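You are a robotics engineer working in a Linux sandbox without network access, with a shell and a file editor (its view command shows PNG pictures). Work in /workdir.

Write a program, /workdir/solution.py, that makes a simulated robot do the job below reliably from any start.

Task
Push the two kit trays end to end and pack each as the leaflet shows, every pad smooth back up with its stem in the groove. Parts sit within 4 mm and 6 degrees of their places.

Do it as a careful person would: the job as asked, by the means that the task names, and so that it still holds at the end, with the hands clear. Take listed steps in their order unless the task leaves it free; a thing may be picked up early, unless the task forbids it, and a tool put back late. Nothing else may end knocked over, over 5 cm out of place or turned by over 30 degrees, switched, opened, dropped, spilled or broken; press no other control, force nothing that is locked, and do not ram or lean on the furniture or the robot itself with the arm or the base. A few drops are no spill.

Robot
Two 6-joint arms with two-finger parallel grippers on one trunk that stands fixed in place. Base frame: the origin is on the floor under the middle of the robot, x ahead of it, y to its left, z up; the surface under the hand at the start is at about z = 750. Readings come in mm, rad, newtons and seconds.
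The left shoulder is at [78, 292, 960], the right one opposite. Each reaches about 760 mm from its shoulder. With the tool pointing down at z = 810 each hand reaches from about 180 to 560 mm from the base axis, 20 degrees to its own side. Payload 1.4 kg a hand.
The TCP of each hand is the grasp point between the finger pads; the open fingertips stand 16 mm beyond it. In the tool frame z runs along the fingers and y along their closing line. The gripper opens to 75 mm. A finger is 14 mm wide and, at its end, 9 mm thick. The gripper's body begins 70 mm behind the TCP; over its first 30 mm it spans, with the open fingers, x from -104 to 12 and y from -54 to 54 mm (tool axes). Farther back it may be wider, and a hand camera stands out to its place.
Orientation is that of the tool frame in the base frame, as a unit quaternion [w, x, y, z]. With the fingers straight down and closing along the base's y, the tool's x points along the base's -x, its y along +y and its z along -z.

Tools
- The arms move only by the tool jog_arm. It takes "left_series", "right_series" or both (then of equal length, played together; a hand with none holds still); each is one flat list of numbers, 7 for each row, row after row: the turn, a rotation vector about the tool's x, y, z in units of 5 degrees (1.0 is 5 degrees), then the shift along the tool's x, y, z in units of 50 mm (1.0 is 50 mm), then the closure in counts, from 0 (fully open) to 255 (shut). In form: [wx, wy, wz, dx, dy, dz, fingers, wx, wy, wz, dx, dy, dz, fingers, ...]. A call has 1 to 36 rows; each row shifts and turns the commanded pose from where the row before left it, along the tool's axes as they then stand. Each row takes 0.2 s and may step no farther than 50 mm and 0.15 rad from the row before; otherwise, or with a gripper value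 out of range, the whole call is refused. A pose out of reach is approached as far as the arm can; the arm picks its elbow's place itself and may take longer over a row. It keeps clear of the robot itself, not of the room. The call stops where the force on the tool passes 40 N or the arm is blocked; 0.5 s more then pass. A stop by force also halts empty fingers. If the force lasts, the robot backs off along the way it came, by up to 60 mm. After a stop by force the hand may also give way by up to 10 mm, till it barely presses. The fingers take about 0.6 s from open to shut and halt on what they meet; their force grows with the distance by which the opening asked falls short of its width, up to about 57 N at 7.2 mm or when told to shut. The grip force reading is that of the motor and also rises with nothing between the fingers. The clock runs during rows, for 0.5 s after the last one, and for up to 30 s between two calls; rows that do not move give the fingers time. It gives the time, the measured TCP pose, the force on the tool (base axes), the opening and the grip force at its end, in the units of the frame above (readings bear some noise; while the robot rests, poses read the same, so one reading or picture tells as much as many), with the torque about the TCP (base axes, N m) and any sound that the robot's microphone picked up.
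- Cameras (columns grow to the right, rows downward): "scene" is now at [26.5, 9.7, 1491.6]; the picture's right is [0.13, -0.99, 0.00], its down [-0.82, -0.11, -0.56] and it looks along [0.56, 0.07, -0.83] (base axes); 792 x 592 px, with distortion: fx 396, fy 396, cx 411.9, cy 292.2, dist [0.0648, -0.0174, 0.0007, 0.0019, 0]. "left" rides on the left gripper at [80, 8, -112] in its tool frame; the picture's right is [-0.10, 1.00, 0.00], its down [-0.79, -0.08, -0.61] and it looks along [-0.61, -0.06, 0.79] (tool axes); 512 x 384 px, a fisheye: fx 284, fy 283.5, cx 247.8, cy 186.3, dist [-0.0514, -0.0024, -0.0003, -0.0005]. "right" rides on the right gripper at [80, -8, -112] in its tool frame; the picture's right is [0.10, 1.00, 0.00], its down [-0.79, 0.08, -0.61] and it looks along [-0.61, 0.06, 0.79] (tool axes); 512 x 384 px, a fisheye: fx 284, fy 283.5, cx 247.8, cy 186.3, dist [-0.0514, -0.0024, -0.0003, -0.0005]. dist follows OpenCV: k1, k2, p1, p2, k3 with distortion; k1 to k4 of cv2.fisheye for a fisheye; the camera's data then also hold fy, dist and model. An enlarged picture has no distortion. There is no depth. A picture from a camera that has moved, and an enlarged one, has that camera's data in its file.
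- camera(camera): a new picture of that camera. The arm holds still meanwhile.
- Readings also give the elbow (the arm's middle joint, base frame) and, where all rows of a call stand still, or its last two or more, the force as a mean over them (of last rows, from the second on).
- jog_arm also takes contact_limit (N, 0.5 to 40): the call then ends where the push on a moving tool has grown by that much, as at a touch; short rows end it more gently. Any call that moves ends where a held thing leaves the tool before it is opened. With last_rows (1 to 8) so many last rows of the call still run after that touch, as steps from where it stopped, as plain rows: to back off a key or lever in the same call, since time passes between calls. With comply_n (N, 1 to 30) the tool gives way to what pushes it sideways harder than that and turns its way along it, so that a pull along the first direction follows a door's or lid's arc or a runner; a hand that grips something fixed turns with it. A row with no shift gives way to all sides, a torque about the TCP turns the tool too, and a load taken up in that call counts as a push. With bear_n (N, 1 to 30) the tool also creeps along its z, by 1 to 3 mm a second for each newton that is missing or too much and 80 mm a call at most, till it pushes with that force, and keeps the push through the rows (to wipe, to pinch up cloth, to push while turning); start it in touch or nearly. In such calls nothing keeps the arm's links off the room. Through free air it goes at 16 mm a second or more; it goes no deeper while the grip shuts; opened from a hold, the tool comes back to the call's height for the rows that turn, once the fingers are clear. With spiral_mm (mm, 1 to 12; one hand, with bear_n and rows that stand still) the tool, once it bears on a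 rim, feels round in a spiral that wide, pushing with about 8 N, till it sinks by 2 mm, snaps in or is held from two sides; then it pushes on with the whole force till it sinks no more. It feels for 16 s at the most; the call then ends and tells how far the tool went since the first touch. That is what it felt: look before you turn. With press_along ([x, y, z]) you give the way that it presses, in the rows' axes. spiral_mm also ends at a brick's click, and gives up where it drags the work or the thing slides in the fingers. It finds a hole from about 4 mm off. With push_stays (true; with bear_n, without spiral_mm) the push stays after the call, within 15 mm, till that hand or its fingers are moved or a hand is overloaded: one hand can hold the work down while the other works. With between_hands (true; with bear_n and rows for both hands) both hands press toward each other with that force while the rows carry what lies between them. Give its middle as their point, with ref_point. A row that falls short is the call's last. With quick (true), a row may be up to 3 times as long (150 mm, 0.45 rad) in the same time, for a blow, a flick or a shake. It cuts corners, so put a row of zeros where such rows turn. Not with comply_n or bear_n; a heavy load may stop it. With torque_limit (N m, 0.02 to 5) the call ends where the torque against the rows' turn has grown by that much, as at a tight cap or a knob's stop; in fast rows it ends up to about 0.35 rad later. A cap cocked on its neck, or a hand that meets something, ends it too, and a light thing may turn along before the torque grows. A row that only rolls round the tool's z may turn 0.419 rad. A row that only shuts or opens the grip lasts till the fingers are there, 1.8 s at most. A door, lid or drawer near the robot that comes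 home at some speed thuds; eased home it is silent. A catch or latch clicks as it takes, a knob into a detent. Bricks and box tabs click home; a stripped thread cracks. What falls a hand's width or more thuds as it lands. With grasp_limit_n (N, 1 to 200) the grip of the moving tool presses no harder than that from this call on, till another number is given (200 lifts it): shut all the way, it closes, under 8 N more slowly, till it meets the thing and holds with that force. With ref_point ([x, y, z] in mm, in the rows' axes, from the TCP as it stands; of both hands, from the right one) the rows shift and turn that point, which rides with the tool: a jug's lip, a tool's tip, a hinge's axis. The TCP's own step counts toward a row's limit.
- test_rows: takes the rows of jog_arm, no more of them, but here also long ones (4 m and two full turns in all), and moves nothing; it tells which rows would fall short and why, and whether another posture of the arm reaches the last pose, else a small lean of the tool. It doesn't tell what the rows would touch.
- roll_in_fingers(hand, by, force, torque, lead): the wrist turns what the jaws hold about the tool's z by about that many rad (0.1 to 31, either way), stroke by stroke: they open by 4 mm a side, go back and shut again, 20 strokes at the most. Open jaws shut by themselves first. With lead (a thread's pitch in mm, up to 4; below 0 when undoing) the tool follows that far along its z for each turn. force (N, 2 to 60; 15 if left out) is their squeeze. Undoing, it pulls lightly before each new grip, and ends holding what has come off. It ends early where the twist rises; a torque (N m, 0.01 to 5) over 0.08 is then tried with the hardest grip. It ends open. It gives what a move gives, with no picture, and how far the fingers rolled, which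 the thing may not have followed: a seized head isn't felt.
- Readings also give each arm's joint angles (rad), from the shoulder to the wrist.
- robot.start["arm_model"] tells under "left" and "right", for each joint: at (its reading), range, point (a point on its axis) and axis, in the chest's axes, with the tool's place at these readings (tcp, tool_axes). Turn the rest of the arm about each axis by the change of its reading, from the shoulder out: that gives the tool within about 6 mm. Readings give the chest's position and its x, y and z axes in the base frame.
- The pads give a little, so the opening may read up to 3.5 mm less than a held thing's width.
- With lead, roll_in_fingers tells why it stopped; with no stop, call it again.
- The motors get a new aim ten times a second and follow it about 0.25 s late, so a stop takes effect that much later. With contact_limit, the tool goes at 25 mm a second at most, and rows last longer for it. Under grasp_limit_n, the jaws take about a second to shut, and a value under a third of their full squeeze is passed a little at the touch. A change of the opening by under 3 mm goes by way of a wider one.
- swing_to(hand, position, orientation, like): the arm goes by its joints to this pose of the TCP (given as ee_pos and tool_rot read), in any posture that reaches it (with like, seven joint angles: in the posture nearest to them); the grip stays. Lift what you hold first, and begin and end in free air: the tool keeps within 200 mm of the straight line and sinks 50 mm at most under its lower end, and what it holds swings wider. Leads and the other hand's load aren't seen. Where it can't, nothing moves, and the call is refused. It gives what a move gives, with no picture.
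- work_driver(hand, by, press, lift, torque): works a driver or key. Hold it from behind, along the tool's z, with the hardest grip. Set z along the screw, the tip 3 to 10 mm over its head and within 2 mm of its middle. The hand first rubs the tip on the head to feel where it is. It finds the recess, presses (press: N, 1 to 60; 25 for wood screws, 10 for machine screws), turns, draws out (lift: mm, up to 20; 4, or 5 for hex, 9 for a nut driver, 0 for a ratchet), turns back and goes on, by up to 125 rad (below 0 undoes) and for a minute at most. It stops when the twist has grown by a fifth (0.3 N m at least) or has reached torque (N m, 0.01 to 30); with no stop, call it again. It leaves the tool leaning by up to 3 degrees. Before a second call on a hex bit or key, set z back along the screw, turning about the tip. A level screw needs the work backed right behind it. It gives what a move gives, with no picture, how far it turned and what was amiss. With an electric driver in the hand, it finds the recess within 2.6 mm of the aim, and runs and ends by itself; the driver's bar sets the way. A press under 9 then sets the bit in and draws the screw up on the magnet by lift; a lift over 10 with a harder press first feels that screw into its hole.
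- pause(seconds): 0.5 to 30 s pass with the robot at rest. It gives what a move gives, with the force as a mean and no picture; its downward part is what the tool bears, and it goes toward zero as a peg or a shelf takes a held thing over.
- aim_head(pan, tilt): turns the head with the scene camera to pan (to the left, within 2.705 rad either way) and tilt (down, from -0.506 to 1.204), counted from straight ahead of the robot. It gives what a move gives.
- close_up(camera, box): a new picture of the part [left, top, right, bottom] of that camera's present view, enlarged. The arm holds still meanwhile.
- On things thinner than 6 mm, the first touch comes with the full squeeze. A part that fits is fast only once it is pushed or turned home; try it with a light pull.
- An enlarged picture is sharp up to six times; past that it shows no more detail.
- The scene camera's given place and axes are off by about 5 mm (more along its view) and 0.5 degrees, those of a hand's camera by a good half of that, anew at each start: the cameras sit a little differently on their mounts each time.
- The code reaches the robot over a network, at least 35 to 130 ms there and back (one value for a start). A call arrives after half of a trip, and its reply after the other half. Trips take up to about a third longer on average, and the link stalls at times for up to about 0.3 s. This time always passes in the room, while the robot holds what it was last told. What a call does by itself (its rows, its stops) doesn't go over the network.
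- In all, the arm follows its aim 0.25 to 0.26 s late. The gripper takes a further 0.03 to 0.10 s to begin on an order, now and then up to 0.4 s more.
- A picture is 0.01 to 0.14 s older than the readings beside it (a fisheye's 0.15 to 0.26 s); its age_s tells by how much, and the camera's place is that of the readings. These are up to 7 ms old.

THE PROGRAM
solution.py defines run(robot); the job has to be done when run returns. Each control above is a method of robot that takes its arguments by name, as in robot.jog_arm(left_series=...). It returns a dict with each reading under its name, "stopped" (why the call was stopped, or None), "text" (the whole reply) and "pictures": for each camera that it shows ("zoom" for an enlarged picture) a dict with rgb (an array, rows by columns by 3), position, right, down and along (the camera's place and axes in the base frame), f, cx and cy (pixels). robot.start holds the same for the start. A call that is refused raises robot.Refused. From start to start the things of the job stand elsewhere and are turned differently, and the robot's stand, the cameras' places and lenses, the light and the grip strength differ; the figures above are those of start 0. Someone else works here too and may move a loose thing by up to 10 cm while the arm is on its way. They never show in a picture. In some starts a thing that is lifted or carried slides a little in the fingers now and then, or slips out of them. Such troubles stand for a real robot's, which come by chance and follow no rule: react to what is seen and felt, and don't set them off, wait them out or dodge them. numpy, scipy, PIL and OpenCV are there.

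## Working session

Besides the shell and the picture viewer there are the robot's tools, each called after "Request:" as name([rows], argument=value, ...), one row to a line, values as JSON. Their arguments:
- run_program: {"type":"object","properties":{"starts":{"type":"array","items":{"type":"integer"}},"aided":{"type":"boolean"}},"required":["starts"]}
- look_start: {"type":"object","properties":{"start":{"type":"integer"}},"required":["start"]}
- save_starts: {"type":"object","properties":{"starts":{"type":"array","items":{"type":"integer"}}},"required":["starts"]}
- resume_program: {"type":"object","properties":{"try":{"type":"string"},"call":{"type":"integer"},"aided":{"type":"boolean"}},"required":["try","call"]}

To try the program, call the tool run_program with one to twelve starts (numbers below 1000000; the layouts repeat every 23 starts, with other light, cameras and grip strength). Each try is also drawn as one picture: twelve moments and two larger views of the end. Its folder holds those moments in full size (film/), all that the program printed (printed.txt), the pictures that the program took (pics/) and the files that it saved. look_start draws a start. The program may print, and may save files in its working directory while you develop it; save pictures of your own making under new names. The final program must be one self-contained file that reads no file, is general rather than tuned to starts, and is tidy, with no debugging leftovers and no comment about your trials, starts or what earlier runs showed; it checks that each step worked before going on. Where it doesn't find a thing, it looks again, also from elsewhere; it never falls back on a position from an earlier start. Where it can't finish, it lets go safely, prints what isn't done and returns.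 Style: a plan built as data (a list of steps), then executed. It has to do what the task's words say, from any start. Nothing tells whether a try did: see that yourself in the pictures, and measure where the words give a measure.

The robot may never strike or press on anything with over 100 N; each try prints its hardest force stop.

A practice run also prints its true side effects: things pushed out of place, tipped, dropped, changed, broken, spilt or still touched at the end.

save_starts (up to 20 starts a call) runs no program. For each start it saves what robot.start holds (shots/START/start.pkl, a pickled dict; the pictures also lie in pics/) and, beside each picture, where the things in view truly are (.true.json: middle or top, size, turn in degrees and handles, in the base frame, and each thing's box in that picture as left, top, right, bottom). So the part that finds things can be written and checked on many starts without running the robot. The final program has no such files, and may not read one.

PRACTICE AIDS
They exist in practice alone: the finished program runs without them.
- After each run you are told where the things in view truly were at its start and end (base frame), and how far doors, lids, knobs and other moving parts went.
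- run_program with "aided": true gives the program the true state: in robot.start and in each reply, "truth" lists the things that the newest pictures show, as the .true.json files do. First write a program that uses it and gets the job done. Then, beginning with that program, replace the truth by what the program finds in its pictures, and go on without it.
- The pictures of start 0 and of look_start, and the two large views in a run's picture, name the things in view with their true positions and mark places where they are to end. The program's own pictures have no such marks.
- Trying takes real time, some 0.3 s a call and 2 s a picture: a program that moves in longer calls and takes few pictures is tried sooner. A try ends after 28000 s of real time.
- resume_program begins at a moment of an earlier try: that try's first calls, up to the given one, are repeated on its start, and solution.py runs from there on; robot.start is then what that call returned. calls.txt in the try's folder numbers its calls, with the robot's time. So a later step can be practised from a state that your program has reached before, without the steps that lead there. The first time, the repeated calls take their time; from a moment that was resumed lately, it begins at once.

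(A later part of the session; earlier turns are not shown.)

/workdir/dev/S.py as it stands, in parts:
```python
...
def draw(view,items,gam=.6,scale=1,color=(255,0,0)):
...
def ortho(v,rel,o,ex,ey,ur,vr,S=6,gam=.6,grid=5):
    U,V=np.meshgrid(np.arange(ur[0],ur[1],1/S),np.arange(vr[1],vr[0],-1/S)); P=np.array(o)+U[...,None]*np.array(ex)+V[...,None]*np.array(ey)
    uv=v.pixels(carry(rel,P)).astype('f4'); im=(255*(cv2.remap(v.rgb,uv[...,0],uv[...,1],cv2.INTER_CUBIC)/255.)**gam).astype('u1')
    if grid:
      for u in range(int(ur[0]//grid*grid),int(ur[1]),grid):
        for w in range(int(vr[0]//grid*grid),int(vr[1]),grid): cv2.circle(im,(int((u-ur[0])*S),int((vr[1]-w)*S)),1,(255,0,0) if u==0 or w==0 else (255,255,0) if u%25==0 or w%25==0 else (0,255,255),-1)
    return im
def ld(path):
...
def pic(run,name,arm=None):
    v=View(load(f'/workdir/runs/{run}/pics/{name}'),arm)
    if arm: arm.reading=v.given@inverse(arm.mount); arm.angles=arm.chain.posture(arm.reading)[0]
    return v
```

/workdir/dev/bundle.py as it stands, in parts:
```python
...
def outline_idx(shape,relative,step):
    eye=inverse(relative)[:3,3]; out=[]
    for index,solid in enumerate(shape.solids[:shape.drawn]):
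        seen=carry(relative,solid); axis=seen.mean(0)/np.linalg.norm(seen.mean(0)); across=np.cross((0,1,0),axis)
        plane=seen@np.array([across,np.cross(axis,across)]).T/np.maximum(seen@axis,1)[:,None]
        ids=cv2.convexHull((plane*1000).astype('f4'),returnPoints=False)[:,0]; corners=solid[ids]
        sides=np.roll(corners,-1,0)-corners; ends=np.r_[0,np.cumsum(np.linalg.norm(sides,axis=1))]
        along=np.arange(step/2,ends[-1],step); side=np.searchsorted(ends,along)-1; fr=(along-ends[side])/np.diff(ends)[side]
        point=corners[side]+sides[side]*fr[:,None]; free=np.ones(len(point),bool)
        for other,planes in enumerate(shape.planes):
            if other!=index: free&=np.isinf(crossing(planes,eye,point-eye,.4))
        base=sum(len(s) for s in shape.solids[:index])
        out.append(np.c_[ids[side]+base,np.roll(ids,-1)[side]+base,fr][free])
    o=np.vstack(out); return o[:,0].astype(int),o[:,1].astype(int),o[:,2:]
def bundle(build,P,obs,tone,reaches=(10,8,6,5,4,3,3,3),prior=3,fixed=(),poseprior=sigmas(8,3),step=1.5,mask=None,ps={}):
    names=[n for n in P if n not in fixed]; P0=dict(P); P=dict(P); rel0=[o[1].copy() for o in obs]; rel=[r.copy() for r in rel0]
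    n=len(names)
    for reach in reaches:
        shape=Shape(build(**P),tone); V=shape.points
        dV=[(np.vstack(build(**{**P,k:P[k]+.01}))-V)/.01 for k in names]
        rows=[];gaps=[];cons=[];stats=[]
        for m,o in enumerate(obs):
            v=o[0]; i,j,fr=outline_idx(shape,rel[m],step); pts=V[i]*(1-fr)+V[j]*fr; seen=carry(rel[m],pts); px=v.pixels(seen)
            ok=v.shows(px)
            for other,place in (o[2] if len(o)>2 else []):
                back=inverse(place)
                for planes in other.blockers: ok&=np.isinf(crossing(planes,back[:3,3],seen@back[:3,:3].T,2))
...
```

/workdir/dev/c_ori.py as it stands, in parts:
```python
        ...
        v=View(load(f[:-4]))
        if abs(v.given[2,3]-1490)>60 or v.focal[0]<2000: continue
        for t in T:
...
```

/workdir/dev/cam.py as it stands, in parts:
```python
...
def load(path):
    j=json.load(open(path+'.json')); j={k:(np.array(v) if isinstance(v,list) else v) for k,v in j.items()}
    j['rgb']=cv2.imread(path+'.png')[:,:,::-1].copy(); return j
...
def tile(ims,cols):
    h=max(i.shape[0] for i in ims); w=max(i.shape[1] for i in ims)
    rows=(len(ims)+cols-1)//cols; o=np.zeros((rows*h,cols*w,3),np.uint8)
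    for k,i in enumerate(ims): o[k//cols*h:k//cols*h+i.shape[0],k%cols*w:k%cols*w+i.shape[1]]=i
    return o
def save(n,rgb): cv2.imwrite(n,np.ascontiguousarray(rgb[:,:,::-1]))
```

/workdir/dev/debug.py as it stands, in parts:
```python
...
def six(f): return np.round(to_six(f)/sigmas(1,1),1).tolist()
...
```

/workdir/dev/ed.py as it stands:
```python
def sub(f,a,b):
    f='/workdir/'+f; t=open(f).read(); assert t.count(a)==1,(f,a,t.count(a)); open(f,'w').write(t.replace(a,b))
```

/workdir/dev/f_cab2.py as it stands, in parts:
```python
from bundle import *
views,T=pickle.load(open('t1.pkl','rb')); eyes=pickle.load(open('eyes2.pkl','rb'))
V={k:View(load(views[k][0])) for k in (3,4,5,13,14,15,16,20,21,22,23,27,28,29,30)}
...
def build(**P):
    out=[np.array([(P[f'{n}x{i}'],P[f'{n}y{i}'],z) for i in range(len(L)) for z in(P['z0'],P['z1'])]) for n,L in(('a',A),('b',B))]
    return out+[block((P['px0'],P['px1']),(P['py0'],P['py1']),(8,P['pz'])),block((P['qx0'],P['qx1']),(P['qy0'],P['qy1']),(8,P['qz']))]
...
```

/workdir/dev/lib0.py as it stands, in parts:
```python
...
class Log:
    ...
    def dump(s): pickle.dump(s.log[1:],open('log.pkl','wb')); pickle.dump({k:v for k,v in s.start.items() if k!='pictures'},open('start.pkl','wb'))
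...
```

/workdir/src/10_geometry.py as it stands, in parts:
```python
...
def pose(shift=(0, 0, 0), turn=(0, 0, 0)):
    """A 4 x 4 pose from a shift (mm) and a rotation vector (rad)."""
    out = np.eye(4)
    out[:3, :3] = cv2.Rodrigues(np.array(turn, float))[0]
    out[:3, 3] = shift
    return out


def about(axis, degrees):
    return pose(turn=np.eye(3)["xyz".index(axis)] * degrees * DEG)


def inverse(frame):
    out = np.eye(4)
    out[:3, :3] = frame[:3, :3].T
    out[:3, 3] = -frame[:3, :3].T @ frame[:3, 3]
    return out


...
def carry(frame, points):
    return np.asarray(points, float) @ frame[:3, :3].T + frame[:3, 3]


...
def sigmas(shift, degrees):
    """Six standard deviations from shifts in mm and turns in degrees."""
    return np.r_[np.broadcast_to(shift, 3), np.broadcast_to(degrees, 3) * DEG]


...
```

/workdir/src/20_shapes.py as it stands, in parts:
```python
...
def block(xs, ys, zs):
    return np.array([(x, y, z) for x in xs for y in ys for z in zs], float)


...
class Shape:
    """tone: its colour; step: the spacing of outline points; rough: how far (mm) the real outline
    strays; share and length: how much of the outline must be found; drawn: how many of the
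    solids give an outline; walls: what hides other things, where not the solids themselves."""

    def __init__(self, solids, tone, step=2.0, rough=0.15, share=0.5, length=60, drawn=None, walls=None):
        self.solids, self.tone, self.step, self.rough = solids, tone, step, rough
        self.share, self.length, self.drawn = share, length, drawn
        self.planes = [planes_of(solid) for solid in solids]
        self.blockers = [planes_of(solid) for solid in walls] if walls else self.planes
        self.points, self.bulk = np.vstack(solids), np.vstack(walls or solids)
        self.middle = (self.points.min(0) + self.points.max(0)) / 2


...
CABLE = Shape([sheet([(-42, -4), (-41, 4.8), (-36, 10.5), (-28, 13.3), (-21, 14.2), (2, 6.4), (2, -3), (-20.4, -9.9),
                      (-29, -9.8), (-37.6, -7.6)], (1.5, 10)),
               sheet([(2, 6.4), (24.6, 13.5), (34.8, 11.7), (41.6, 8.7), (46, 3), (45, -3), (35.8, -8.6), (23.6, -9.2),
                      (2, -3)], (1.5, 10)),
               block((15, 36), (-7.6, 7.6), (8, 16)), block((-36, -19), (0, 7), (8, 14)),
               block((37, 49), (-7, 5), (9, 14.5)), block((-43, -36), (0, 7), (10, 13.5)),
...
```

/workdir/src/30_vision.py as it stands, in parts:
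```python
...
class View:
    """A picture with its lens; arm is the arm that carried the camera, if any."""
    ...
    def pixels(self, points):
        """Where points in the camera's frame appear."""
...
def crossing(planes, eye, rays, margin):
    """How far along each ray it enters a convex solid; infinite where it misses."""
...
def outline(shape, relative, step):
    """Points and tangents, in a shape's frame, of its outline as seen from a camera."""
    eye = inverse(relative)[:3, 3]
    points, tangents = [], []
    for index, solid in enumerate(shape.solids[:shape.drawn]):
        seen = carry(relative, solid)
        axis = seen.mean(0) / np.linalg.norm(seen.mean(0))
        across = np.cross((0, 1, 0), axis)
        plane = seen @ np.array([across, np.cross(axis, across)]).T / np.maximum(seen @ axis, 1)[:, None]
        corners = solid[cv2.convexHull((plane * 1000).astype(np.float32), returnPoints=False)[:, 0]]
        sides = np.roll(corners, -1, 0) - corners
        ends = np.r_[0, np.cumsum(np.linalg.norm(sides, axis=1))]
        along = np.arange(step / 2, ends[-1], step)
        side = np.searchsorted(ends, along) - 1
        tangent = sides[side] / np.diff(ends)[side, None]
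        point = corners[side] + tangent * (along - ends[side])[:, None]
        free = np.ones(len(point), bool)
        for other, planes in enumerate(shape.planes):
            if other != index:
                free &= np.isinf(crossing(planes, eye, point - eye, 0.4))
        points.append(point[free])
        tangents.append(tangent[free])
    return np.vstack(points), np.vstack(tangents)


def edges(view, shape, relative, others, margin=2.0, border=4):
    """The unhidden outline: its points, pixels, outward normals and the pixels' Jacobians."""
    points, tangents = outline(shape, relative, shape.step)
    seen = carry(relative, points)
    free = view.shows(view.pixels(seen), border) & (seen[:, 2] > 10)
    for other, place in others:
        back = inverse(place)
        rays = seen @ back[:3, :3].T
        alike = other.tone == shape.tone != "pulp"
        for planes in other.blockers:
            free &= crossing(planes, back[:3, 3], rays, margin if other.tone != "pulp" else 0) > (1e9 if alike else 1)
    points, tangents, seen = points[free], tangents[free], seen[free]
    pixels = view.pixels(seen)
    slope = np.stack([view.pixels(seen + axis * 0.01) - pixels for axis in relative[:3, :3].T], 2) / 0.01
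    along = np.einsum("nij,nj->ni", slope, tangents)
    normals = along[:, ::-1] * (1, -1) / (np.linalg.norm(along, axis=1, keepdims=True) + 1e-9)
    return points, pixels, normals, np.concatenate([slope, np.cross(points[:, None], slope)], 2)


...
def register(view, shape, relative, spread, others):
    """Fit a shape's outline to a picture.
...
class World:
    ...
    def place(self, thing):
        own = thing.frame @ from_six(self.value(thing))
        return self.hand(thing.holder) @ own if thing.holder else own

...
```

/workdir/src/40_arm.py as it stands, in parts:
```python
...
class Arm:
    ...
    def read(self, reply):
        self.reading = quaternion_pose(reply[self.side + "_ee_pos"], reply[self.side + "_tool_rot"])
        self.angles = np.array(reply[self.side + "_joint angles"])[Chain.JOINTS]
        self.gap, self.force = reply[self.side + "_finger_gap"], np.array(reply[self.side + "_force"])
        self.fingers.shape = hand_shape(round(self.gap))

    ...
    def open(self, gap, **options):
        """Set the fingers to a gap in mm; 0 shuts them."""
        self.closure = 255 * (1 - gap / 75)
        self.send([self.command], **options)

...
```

View /workdir/v/a.png

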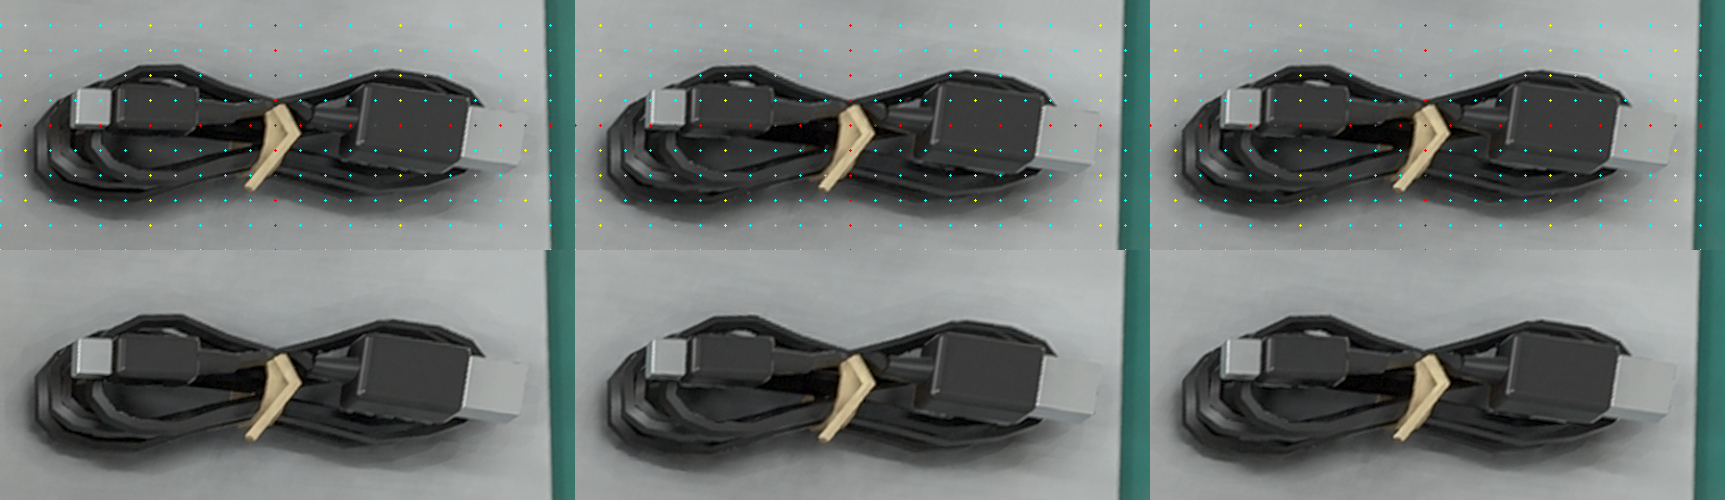

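```bash
cd /workdir/dev; sed -i 's/abs(v.given\[2,3\]-1490)>60 or v.focal\[0\]<2000/v.given[2,3]<1300 or v.focal[0]<1200/' c_ori.py; python c_ori.py | grep -v start15 | sort | awk '{printf "%s | ", $0; if(NR%4==0) print ""}'; python - <<'E'
from S import *
D=[d for d in pickle.load(open('ori.pkl','rb')) if d[0]=='cable' and 'start15' not in d[1]]
ims=[ortho(View(load(d[2][:-4])),d[3],(0,0,14),(1,0,0),(0,1,0),(-55,60),(-25,25),S=5,gam=.7,grid=5) for i,d in enumerate(D[::2][:21])]
save('../v/a.png',tile(ims,3))
for s in range(25):
    j=json.load(open(f'../shots/{s}/pics/000_scene.json')); print(s,np.round(j['position']),round(j['f']),end=' | ')
E
```

```text
cable 015_start14 017_zoom -94.0 0.84 0.82 | cable 015_start14 018_zoom -91.0 0.73 0.82 | cable 015_start14 018_zoom -94.0 0.83 0.76 | cable 015_start14 020_zoom -91.0 0.75 0.83 | 
cable 015_start14 020_zoom -94.0 0.83 0.83 | cable 015_start14 022_zoom -91.0 0.77 0.84 | cable 015_start14 022_zoom -94.0 0.87 0.80 | cable 015_start14 023_zoom -91.0 0.80 0.82 | 
cable 015_start14 023_zoom -94.0 0.81 0.78 | cable 015_start14 024_zoom -91.0 0.76 0.83 | cable 015_start14 025_zoom -91.0 0.76 0.84 | cable 018_start14 017_zoom -91.0 0.77 0.83 | 
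cable 018_start14 017_zoom -94.0 0.87 0.80 | cable 018_start14 018_zoom -94.0 0.85 0.80 | cable 018_start14 020_zoom -91.0 0.80 0.84 | cable 018_start14 020_zoom -94.0 0.81 0.78 | 
cable 018_start14 022_zoom -91.0 0.73 0.87 | cable 018_start14 022_zoom -94.0 0.84 0.81 | cable 018_start14 023_zoom -91.0 0.75 0.73 | cable 018_start14 023_zoom -94.0 0.87 0.77 | 
cable 018_start14 024_zoom -91.0 0.75 0.84 | cable 018_start14 025_zoom -91.0 0.76 0.87 | cable 019_start14 017_zoom -94.0 0.83 0.80 | cable 019_start14 018_zoom -91.0 0.79 0.84 | 
cable 019_start14 018_zoom -94.0 0.88 0.78 | cable 019_start14 020_zoom -91.0 0.72 0.86 | cable 019_start14 020_zoom -94.0 0.81 0.81 | cable 019_start14 021_zoom -91.0 0.73 0.84 | 
cable 019_start14 021_zoom -94.0 0.87 0.82 | cable 019_start14 023_zoom -91.0 0.77 0.82 | cable 019_start14 023_zoom -94.0 0.81 0.78 | cable 019_start14 024_zoom -91.0 0.72 0.83 | 
cable 019_start14 025_zoom -91.0 0.75 0.83 | link 015_start14 017_zoom -90.0 0.96 0.78 | link 015_start14 017_zoom -93.0 0.99 0.80 | link 015_start14 018_zoom -90.0 0.96 0.78 | 
link 015_start14 018_zoom -93.0 0.98 0.80 | link 015_start14 022_zoom -93.0 0.98 0.79 | link 015_start14 023_zoom -93.0 0.99 0.79 | link 018_start14 017_zoom -90.0 0.94 0.76 | 
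link 018_start14 017_zoom -93.0 0.98 0.80 | link 018_start14 018_zoom -90.0 0.96 0.80 | link 018_start14 018_zoom -93.0 0.97 0.80 | link 018_start14 022_zoom -90.0 0.96 0.78 | 
link 018_start14 022_zoom -93.0 0.99 0.78 | link 018_start14 023_zoom -93.0 0.98 0.78 | link 019_start14 017_zoom -90.0 0.98 0.81 | link 019_start14 017_zoom -93.0 0.98 0.80 | 
link 019_start14 018_zoom -90.0 0.96 0.78 | link 019_start14 018_zoom -93.0 0.99 0.80 | link 019_start14 021_zoom -93.0 0.98 0.80 | link 019_start14 023_zoom -93.0 0.99 0.79 | 
pouch 015_start14 020_zoom -92.0 0.99 0.68 | pouch 015_start14 020_zoom -92.0 1.00 0.62 | pouch 015_start14 022_zoom -92.0 0.99 0.66 | pouch 015_start14 023_zoom -92.0 0.98 0.68 | 
pouch 015_start14 023_zoom -92.0 0.99 0.75 | pouch 015_start14 024_zoom -92.0 0.99 0.65 | pouch 015_start14 024_zoom -92.0 0.99 0.67 | pouch 015_start14 025_zoom -92.0 0.99 0.66 | 
pouch 015_start14 025_zoom -92.0 1.00 0.71 | pouch 018_start14 020_zoom -92.0 0.99 0.65 | pouch 018_start14 020_zoom -92.0 1.00 0.68 | pouch 018_start14 022_zoom -92.0 0.99 0.64 | 
pouch 018_start14 023_zoom -92.0 0.97 0.74 | pouch 018_start14 023_zoom -92.0 1.00 0.72 | pouch 018_start14 024_zoom -92.0 0.98 0.64 | pouch 018_start14 024_zoom -92.0 1.00 0.72 | 
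pouch 018_start14 025_zoom -92.0 0.95 0.67 | pouch 018_start14 025_zoom -92.0 0.99 0.71 | pouch 019_start14 020_zoom -92.0 0.99 0.65 | pouch 019_start14 020_zoom -92.0 1.00 0.65 | 
pouch 019_start14 021_zoom -92.0 0.99 0.65 | pouch 019_start14 023_zoom -92.0 0.97 0.69 | pouch 019_start14 023_zoom -92.0 1.00 0.73 | pouch 019_start14 024_zoom -92.0 0.99 0.65 | 
pouch 019_start14 024_zoom -92.0 1.00 0.65 | pouch 019_start14 025_zoom -92.0 0.99 0.68 | pouch 019_start14 025_zoom -92.0 1.00 0.68 | 0 [  26.   10. 1492.] 396 | 1 [  25.   -5. 1489.] 348 | 2 [  20.  -17. 1486.] 299 | 3 [  27.   -6. 1492.] 382 | 4 [  25.    9. 1490.] 300 | 5 [  21.  -11. 1486.] 330 | 6 [  24.   -8. 1489.] 334 | 7 [  22.   -6. 1487.] 307 | 8 [  22.  -11. 1487.] 398 | 9 [  21.    6. 1486.] 407 | 10 [  29.    7. 1494.] 328 | 11 [  20.  -14. 1485.] 351 | 12 [  22.   -6. 1486.] 383 | 13 [  25.  -14. 1491.] 401 | 14 [  24.    2. 1489.] 318 | 15 [  21.   -0. 1485.] 389 | 16 [  20.   10. 1485.] 315 | 17 [  29.    1. 1494.] 353 | 18 [  24.    9. 1489.] 320 | 19 [  28.   -1. 1492.] 373 | 20 [  24.   -7. 1489.] 411 | 21 [  26.    7. 1491.] 320 | 22 [  35.   -8. 1503.] 301 | 23 [  25.   10. 1490.] 388 | 24 [  25.   -5. 1489.] 329 | 
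```

View /workdir/v/a.png

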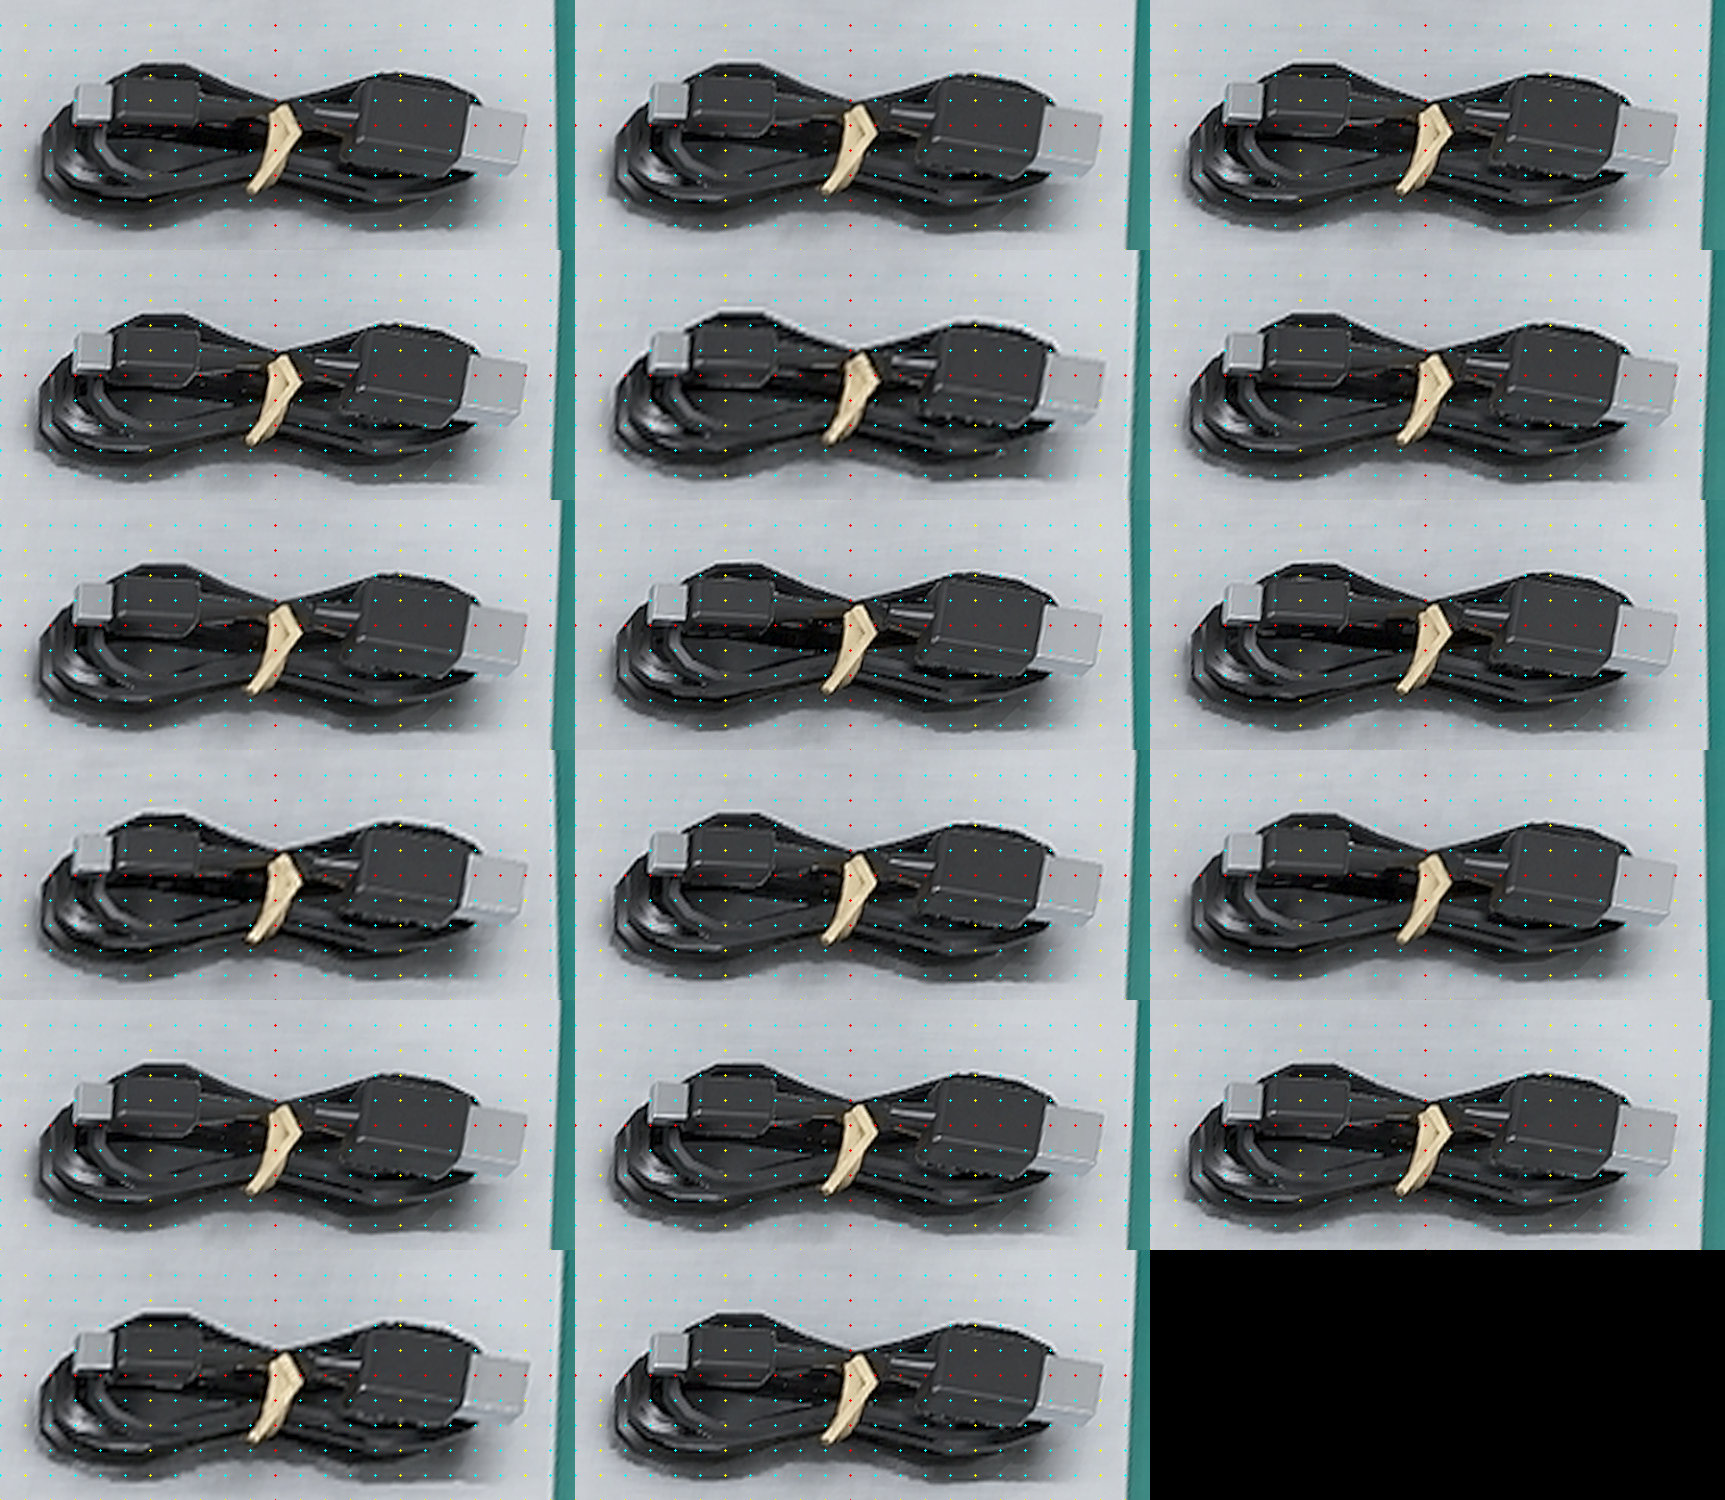

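```bash
cd /workdir/dev; python - <<'E'
from ed import sub
sub('src/20_shapes.py','''    solids give an outline; walls: what hides other things, where not the solids themselves."""

    def __init__(self, solids, tone, step=2.0, rough=0.15, share=0.5, length=60, drawn=None, walls=None):
        self.solids, self.tone, self.step, self.rough = solids, tone, step, rough
        self.share, self.length, self.drawn = share, length, drawn
''','''    solids give an outline; marks: solids of the opposite tone; walls: what hides other things,
    where not the solids themselves."""

    def __init__(self, solids, tone, step=2.0, rough=0.15, share=0.5, length=60, drawn=None, marks=(), walls=None):
        self.plain, solids = len(solids), [*solids, *marks]
        self.solids, self.tone, self.step, self.rough = solids, tone, step, rough
        self.share, self.length, self.drawn = share, length, drawn
''')
sub('src/30_vision.py','''    """Points and tangents, in a shape's frame, of its outline as seen from a camera."""
    eye = inverse(relative)[:3, 3]
    points, tangents = [], []''','''    """Points and tangents, in a shape's frame, of its outline as seen from a camera, and which lie on marks."""
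    eye = inverse(relative)[:3, 3]
    points, tangents, marked = [], [], []''')
sub('src/30_vision.py','''        free = np.ones(len(point), bool)
        for other, planes in enumerate(shape.planes):
            if other != index:
                free &= np.isinf(crossing(planes, eye, point - eye, 0.4))
        points.append(point[free])
        tangents.append(tangent[free])
    return np.vstack(points), np.vstack(tangents)
''','''        free, mark = np.ones(len(point), bool), index >= shape.plain
        for other, planes in enumerate(shape.planes):
            if other != index:
                depth = crossing(planes, eye, point - eye, 0.4)
                free &= (1 - depth) * np.linalg.norm(eye) < 2 if mark else np.isinf(depth)
        points.append(point[free])
        tangents.append(-tangent[free] if mark else tangent[free])
        marked.append(np.full(free.sum(), mark))
    return np.vstack(points), np.vstack(tangents), np.concatenate(marked)
''')
sub('src/30_vision.py','''    points, tangents = outline(shape, relative, shape.step)''','''    points, tangents, marked = outline(shape, relative, shape.step)''')
sub('src/30_vision.py','''        alike = other.tone == shape.tone != "pulp"
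        for planes in other.blockers:
            free &= crossing(planes, back[:3, 3], rays, margin if other.tone != "pulp" else 0) > (1e9 if alike else 1)''',
'''        depth = np.where(~marked & (other.tone == shape.tone != "pulp"), 1e9, 1)
        for planes in other.blockers:
            free &= crossing(planes, back[:3, 3], rays, margin if other.tone != "pulp" else 0) > depth''')
sub('dev/bundle.py','''        for other,planes in enumerate(shape.planes):
            if other!=index: free&=np.isinf(crossing(planes,eye,point-eye,.4))
        base=sum(len(s) for s in shape.solids[:index])
        out.append(np.c_[ids[side]+base,np.roll(ids,-1)[side]+base,fr][free])''','''        mark=index>=shape.plain
        for other,planes in enumerate(shape.planes):
            if other!=index:
                d=crossing(planes,eye,point-eye,.4); free&=(1-d)*np.linalg.norm(eye)<2 if mark else np.isinf(d)
        base=sum(len(s) for s in shape.solids[:index])
        out.append((np.c_[np.roll(ids,-1)[side]+base,ids[side]+base,1-fr] if mark else np.c_[ids[side]+base,np.roll(ids,-1)[side]+base,fr])[free])''')
t=open('bundle.py').read()
t=t.replace("mask=None,ps={}):","mask=None,ps={},marks=0):\n    mk=lambda s:Shape(s[:len(s)-marks],tone,marks=s[len(s)-marks:],step=step)").replace("Shape(build(**P),tone)","mk(build(**P))")
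open('bundle.py','w').write(t)
E
cat > f_cab3.py <<'E'
from bundle import *
views,T=pickle.load(open('t1.pkl','rb')); eyes=pickle.load(open('eyes2.pkl','rb'))
V={k:View(load(views[k][0])) for k in (3,4,5,13,14,15,16,20,21,22,23,27,28,29,30)}
obs=[]
for k,n in((14,'cab0'),(15,'cab0'),(15,'cab1'),(16,'cab1'),(21,'cab0'),(22,'cab1'),(28,'cab0'),(29,'cab1'),(4,'cab0'),(22,'cab0'),(29,'cab0')):
    obs.append((V[k],register(V[k],CABLE,inverse(eyes[k])@T[n],np.diag(sigmas(1,.5)**2),[]).pose))
b=ld('030_start14/state_11_388.pkl'); c=b.things['cable'][1]; f=b.place(c)@pose(CABLE.middle)@about('z',180)@pose(-CABLE.middle)
for n in ('444_zoom','446_zoom'):
    v=pic('030_start14',n,b.right); r=register(v,CABLE,inverse(b.world.eye(v))@f,np.diag(sigmas(3,(1,1,2))**2),[]); print(r.share); obs.append((v,r.pose))
D=[d for d in pickle.load(open('ori.pkl','rb')) if d[0]=='cable' and d[1][:3]=='019' and d[2][-12:-9] in('020','021')]
obs+=[(View(load(d[2][:-4])),d[3]) for d in D[:3]]
pickle.dump([(o[0],o[1]) for o in obs],open('cabobs.pkl','wb'))
ims=[ortho(o[0],o[1],(0,0,14),(1,0,0),(0,1,0),(-55,60),(-22,22),S=5,gam=.7,grid=5) for o in obs]
for im,o in zip(ims,obs): e=inverse(o[1])[:3,3]; cv2.putText(im,str(np.round(e[:2]/e[2],2)),(5,18),0,.6,(255,255,0),2)
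save('../v/a.png',tile(ims,3))
E
ls ../runs/030_start14/*.pkl; python f_cab3.py
```

```text
../runs/030_start14/state_10_361.pkl
../runs/030_start14/state_11_388.pkl
../runs/030_start14/state_9_332.pkl
0.7294117647058823
0.7142857142857143
```

View /workdir/v/a.png

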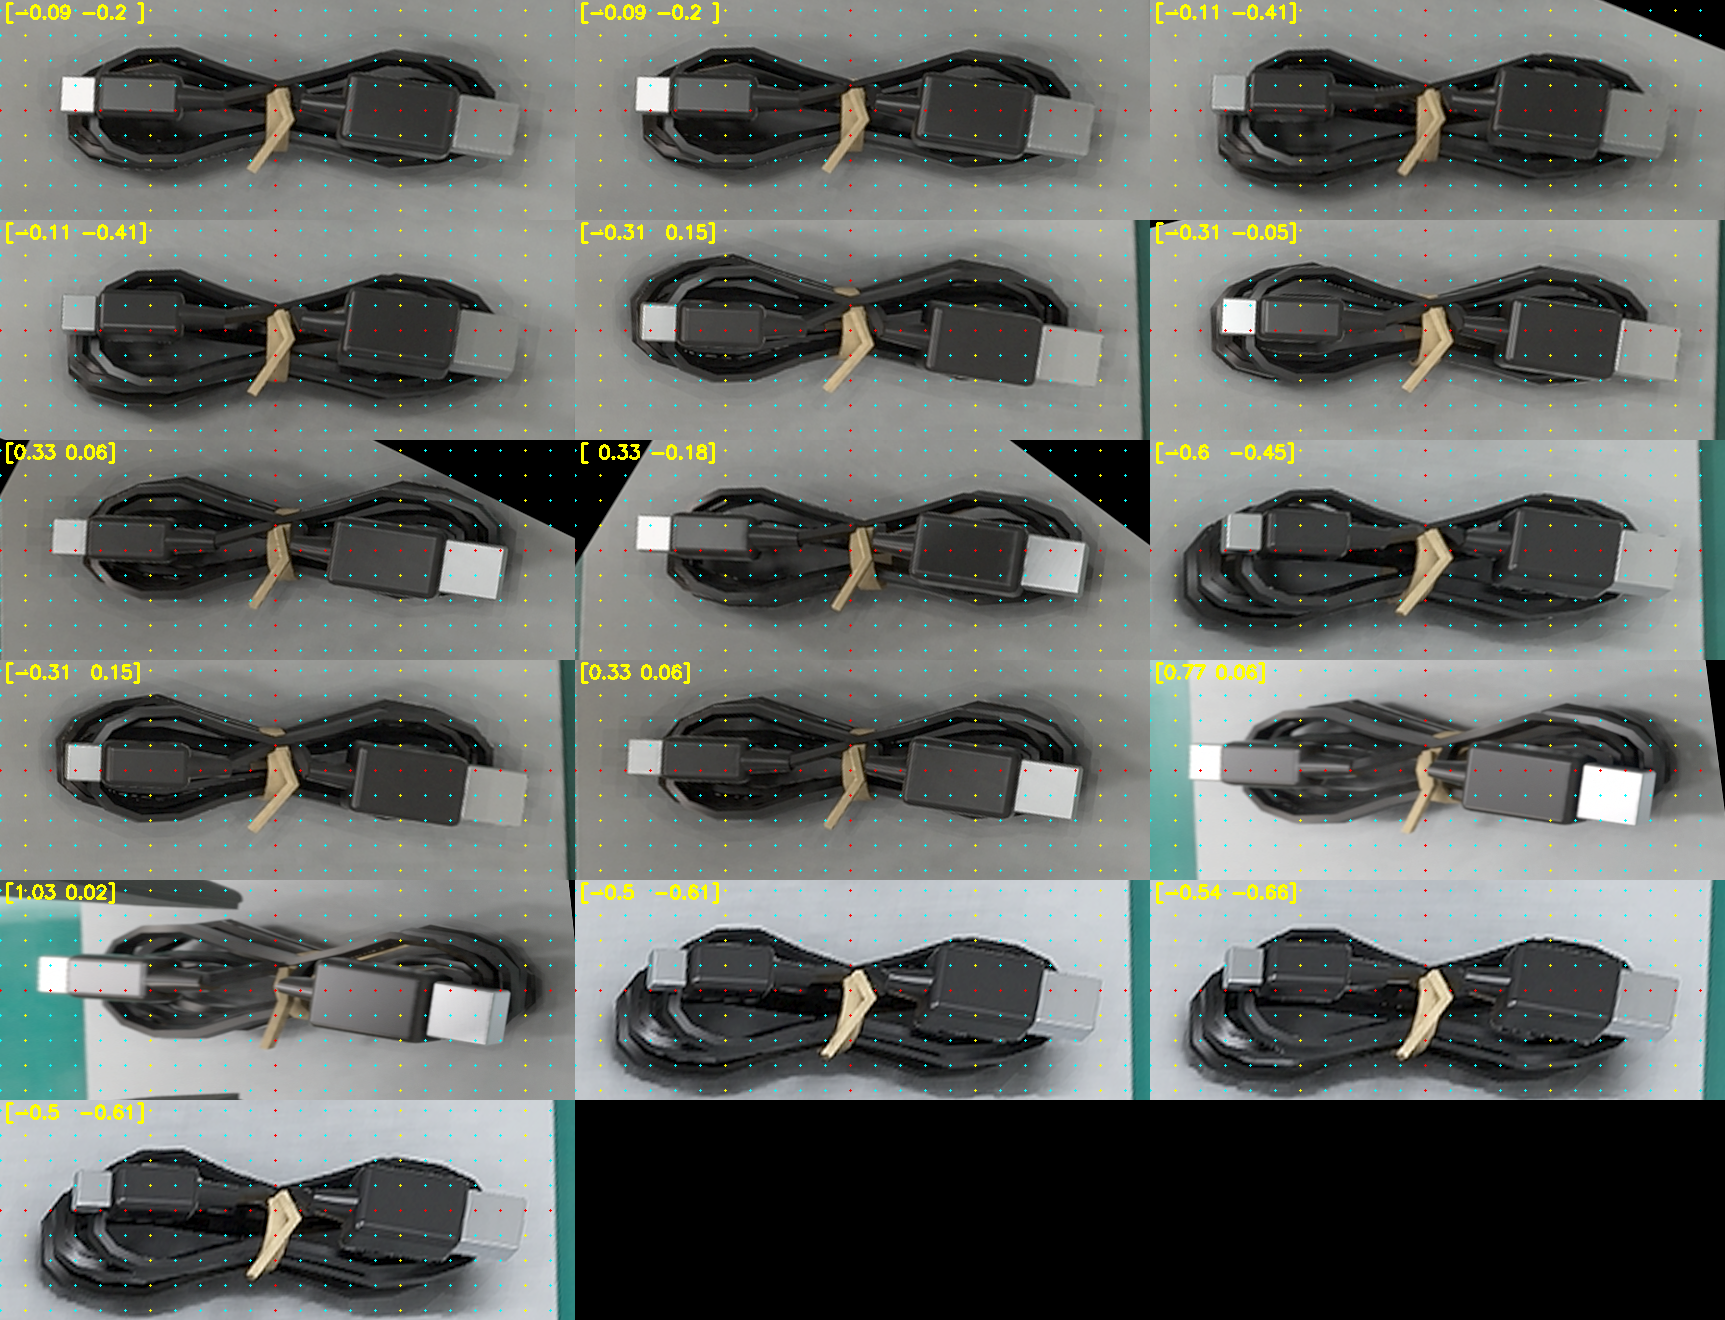

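```bash
cd /workdir/dev; cat > f_cab4.py <<'E'
from bundle import *
obs=pickle.load(open('cabobs.pkl','rb')); obs=[(v,r@pose((0,0,2))) for v,r in obs]
A=[(-42,-4),(-41,4.8),(-36,10.5),(-28,13.3),(-21,14.2),(2,6.4),(2,-3),(-20.4,-9.9),(-29,-9.8),(-37.6,-7.6)]
B=[(2,6.4),(24.6,13.5),(34.8,11.7),(41.6,8.7),(46,3),(45,-3),(35.8,-8.6),(23.6,-9.2),(2,-3)]
P={}
for n,L in(('a',A),('b',B)):
    for i,(x,y) in enumerate(L): P[f'{n}x{i}']=x;P[f'{n}y{i}']=y
P.update(az0=.5,az1=7,bz0=.5,bz1=7,px0=14,px1=35.5,py0=-6.5,py1=8,pz=17,pa=-6,qx0=-36,qx1=-20,qy0=-.5,qy1=7.3,qz=16,
 ux1=47.5,uy0=-5,uy1=6.5,uz0=11,uz1=15.5,sx0=-43,sy0=0,sy1=7,sz0=12.5,sz1=15)
K=[(0,4.5,12),(3,4,12),(3.5,-1,14),(2.5,-7,9),(-1,-7,9),(-1.5,0,12)]; Tl=[(3,-1.5,15),(-4,-12.5,15),(-5.7,-11.5,15),(1,-.5,15)]
for n,L in(('k',K),('t',Tl)):
    for i,q in enumerate(L):
        for c,v in zip('xyz',q): P[f'{n}{c}{i}']=v
def build(**P):
    out=[np.array([(P[f'{n}x{i}'],P[f'{n}y{i}'],z) for i in range(len(L)) for z in(P[n+'z0'],P[n+'z1'])]) for n,L in(('a',A),('b',B))]
    R=pose((15,0,0))@about('z',P['pa'])@pose((-15,0,0))
    out+=[carry(R,block((P['px0'],P['px1']),(P['py0'],P['py1']),(7,P['pz']))),block((P['qx0'],P['qx1']),(P['qy0'],P['qy1']),(7,P['qz']))]
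    out+=[carry(R,block((P['px1'],P['ux1']),(P['uy0'],P['uy1']),(P['uz0'],P['uz1']))),block((P['sx0'],P['qx0']),(P['sy0'],P['sy1']),(P['sz0'],P['sz1']))]
    for n,L in(('k',K),('t',Tl)):
        q=np.array([[P[f'{n}{c}{i}'] for c in 'xyz'] for i in range(len(L))]); out.append(np.vstack([q,q-(0,0,1)]))
    return out
P,rel,sh=bundle(build,P,obs,'dark',reaches=(14,12,10,8,6,5,5,4,4,3),prior=1.2,poseprior=sigmas(2,.5),step=1,ps=dict(az0=3,az1=3,bz0=3,bz1=3),fixed=('pz',),marks=4)
pickle.dump((P,rel),open('cab4.pkl','wb'))
for n,L in(('a',A),('b',B)): print([(round(P[f'{n}x{i}'],1),round(P[f'{n}y{i}'],1)) for i in range(len(L))])
for s in sh.solids[-2:]: print(s[:len(s)//2].round(1).tolist())
print([six(inverse(o[1])@r)[:3] for o,r in zip(obs,rel)])
ims=[]
for o,r in list(zip(obs,rel))[1:]:
    im=draw(o[0],[(sh,r)],scale=2); px=o[0].pixels(carry(r,sh.points))*2; lo=np.maximum(px.min(0)-15,0).astype(int); hi=(px.max(0)+15).astype(int); im=im[lo[1]:hi[1],lo[0]:hi[0]]
    if im.shape[0]>im.shape[1]: im=np.rot90(im)
    ims.append(cv2.resize(im,None,fx=600/im.shape[1],fy=600/im.shape[1])[:400])
save('../v/a.png',tile(ims,3))
E
python f_cab4.py
```

```text
0.38/0.88 0.40/0.86 0.35/0.87 0.33/0.83 0.41/0.75 0.49/0.71 0.42/0.69 0.47/0.73 0.54/0.71 0.41/0.76 0.40/0.71 0.85/0.55 1.04/0.50 0.54/0.69 0.60/0.66 0.49/0.68
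ax0=-41.5(±0.2), ay0=-4.1(±0.3), ax1=-41.6(±0.3), ay1=5.9(±0.3), ax2=-35.6(±0.9), ay2=9.3(±0.5), ax3=-27.7(±0.5), ay3=12.9(±0.3), ax4=-21.5(±0.3), ay4=13.7(±0.2), ax5=1.9(±1.1), ay5=6.0(±0.4), ax6=1.8(±1.2), ay6=-2.4(±0.4), ax7=-20.4(±0.5), ay7=-9.1(±0.2), ax8=-29.6(±0.6), ay8=-9.3(±0.2), ax9=-37.7(±0.5), ay9=-6.8(±0.3), bx0=1.9(±1.2), by0=6.8(±0.4), bx1=24.2(±0.3), by1=13.2(±0.2), bx2=34.6(±0.6), by2=11.5(±0.3), bx3=41.5(±0.4), by3=8.5(±0.3), bx4=45.2(±0.3), by4=3.7(±0.4), bx5=44.5(±0.3), by5=-2.6(±0.3), bx6=34.6(±0.7), by6=-8.1(±0.3), bx7=24.9(±0.5), by7=-9.1(±0.2), bx8=2.0(±1.2), by8=-3.0(±0.4), az0=-1.5(±0.3), az1=10.2(±0.3), bz0=-1.0(±0.3), bz1=8.9(±0.3), px0=13.6(±0.3), px1=35.5(±0.2), py0=-7.2(±0.2), py1=7.1(±0.3), pa=-8.4(±0.3), qx0=-35.6(±0.2), qx1=-20.0(±1.2), qy0=-1.5(±0.3), qy1=6.8(±0.3), qz=16.2(±0.4), ux1=47.0(±0.2), uy0=-5.3(±0.2), uy1=4.8(±0.2), uz0=12.8(±0.3), uz1=17.1(±0.3), sx0=-41.9(±0.2), sy0=-1.0(±0.2), sy1=5.7(±0.2), sz0=15.5(±0.3), sz1=16.3(±0.3), kx0=0.1(±0.3), ky0=4.2(±0.3), kz0=11.8(±0.4), kx1=2.6(±0.2), ky1=4.7(±0.2), kz1=11.4(±0.3), kx2=3.5(±0.3), ky2=-1.6(±0.8), kz2=13.7(±0.7), kx3=2.7(±0.3), ky3=-7.0(±0.3), kz3=8.3(±0.5), kx4=-0.2(±0.4), ky4=-7.1(±0.3), kz4=8.5(±0.5), kx5=-1.4(±0.3), ky5=1.3(±0.6), kz5=12.5(±0.5), tx0=3.9(±0.2), ty0=-2.0(±0.2), tz0=14.8(±0.3), tx1=-3.7(±0.2), ty1=-12.4(±0.2), tz1=11.9(±0.3), tx2=-5.2(±0.3), ty2=-11.6(±0.3), tz2=13.6(±0.5), tx3=0.3(±0.2), ty3=3.1(±0.2), tz3=14.0(±0.3)
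[(np.float64(-41.5), np.float64(-4.1)), (np.float64(-41.6), np.float64(5.9)), (np.float64(-35.6), np.float64(9.3)), (np.float64(-27.7), np.float64(12.9)), (np.float64(-21.5), np.float64(13.7)), (np.float64(1.9), np.float64(6.0)), (np.float64(1.8), np.float64(-2.4)), (np.float64(-20.4), np.float64(-9.1)), (np.float64(-29.6), np.float64(-9.3)), (np.float64(-37.7), np.float64(-6.8))]
[(np.float64(1.9), np.float64(6.8)), (np.float64(24.2), np.float64(13.2)), (np.float64(34.6), np.float64(11.5)), (np.float64(41.5), np.float64(8.5)), (np.float64(45.2), np.float64(3.7)), (np.float64(44.5), np.float64(-2.6)), (np.float64(34.6), np.float64(-8.1)), (np.float64(24.9), np.float64(-9.1)), (np.float64(2.0), np.float64(-3.0))]
[[0.1, 4.2, 11.8], [2.6, 4.7, 11.4], [3.5, -1.6, 13.7], [2.7, -7.0, 8.3], [-0.2, -7.1, 8.5], [-1.4, 1.3, 12.5]]
[[3.9, -2.0, 14.8], [-3.7, -12.4, 11.9], [-5.2, -11.6, 13.6], [0.3, 3.1, 14.0]]
[[-0.3, -0.4, 1.0], [-0.3, -0.4, 1.0], [-0.2, -0.7, 1.2], [-0.2, -0.7, 1.0], [-0.6, 0.2, 1.4], [0.5, 0.2, 0.9], [-1.0, 0.6, -1.5], [0.3, 0.3, -1.9], [0.7, 0.0, -0.5], [-0.5, 0.2, 1.5], [-1.0, 0.5, -1.6], [-1.0, -0.5, -0.3], [-0.4, -0.0, -1.1], [0.4, -0.2, -0.1], [0.5, -0.3, 0.2], [0.6, -0.1, -0.3]]
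```

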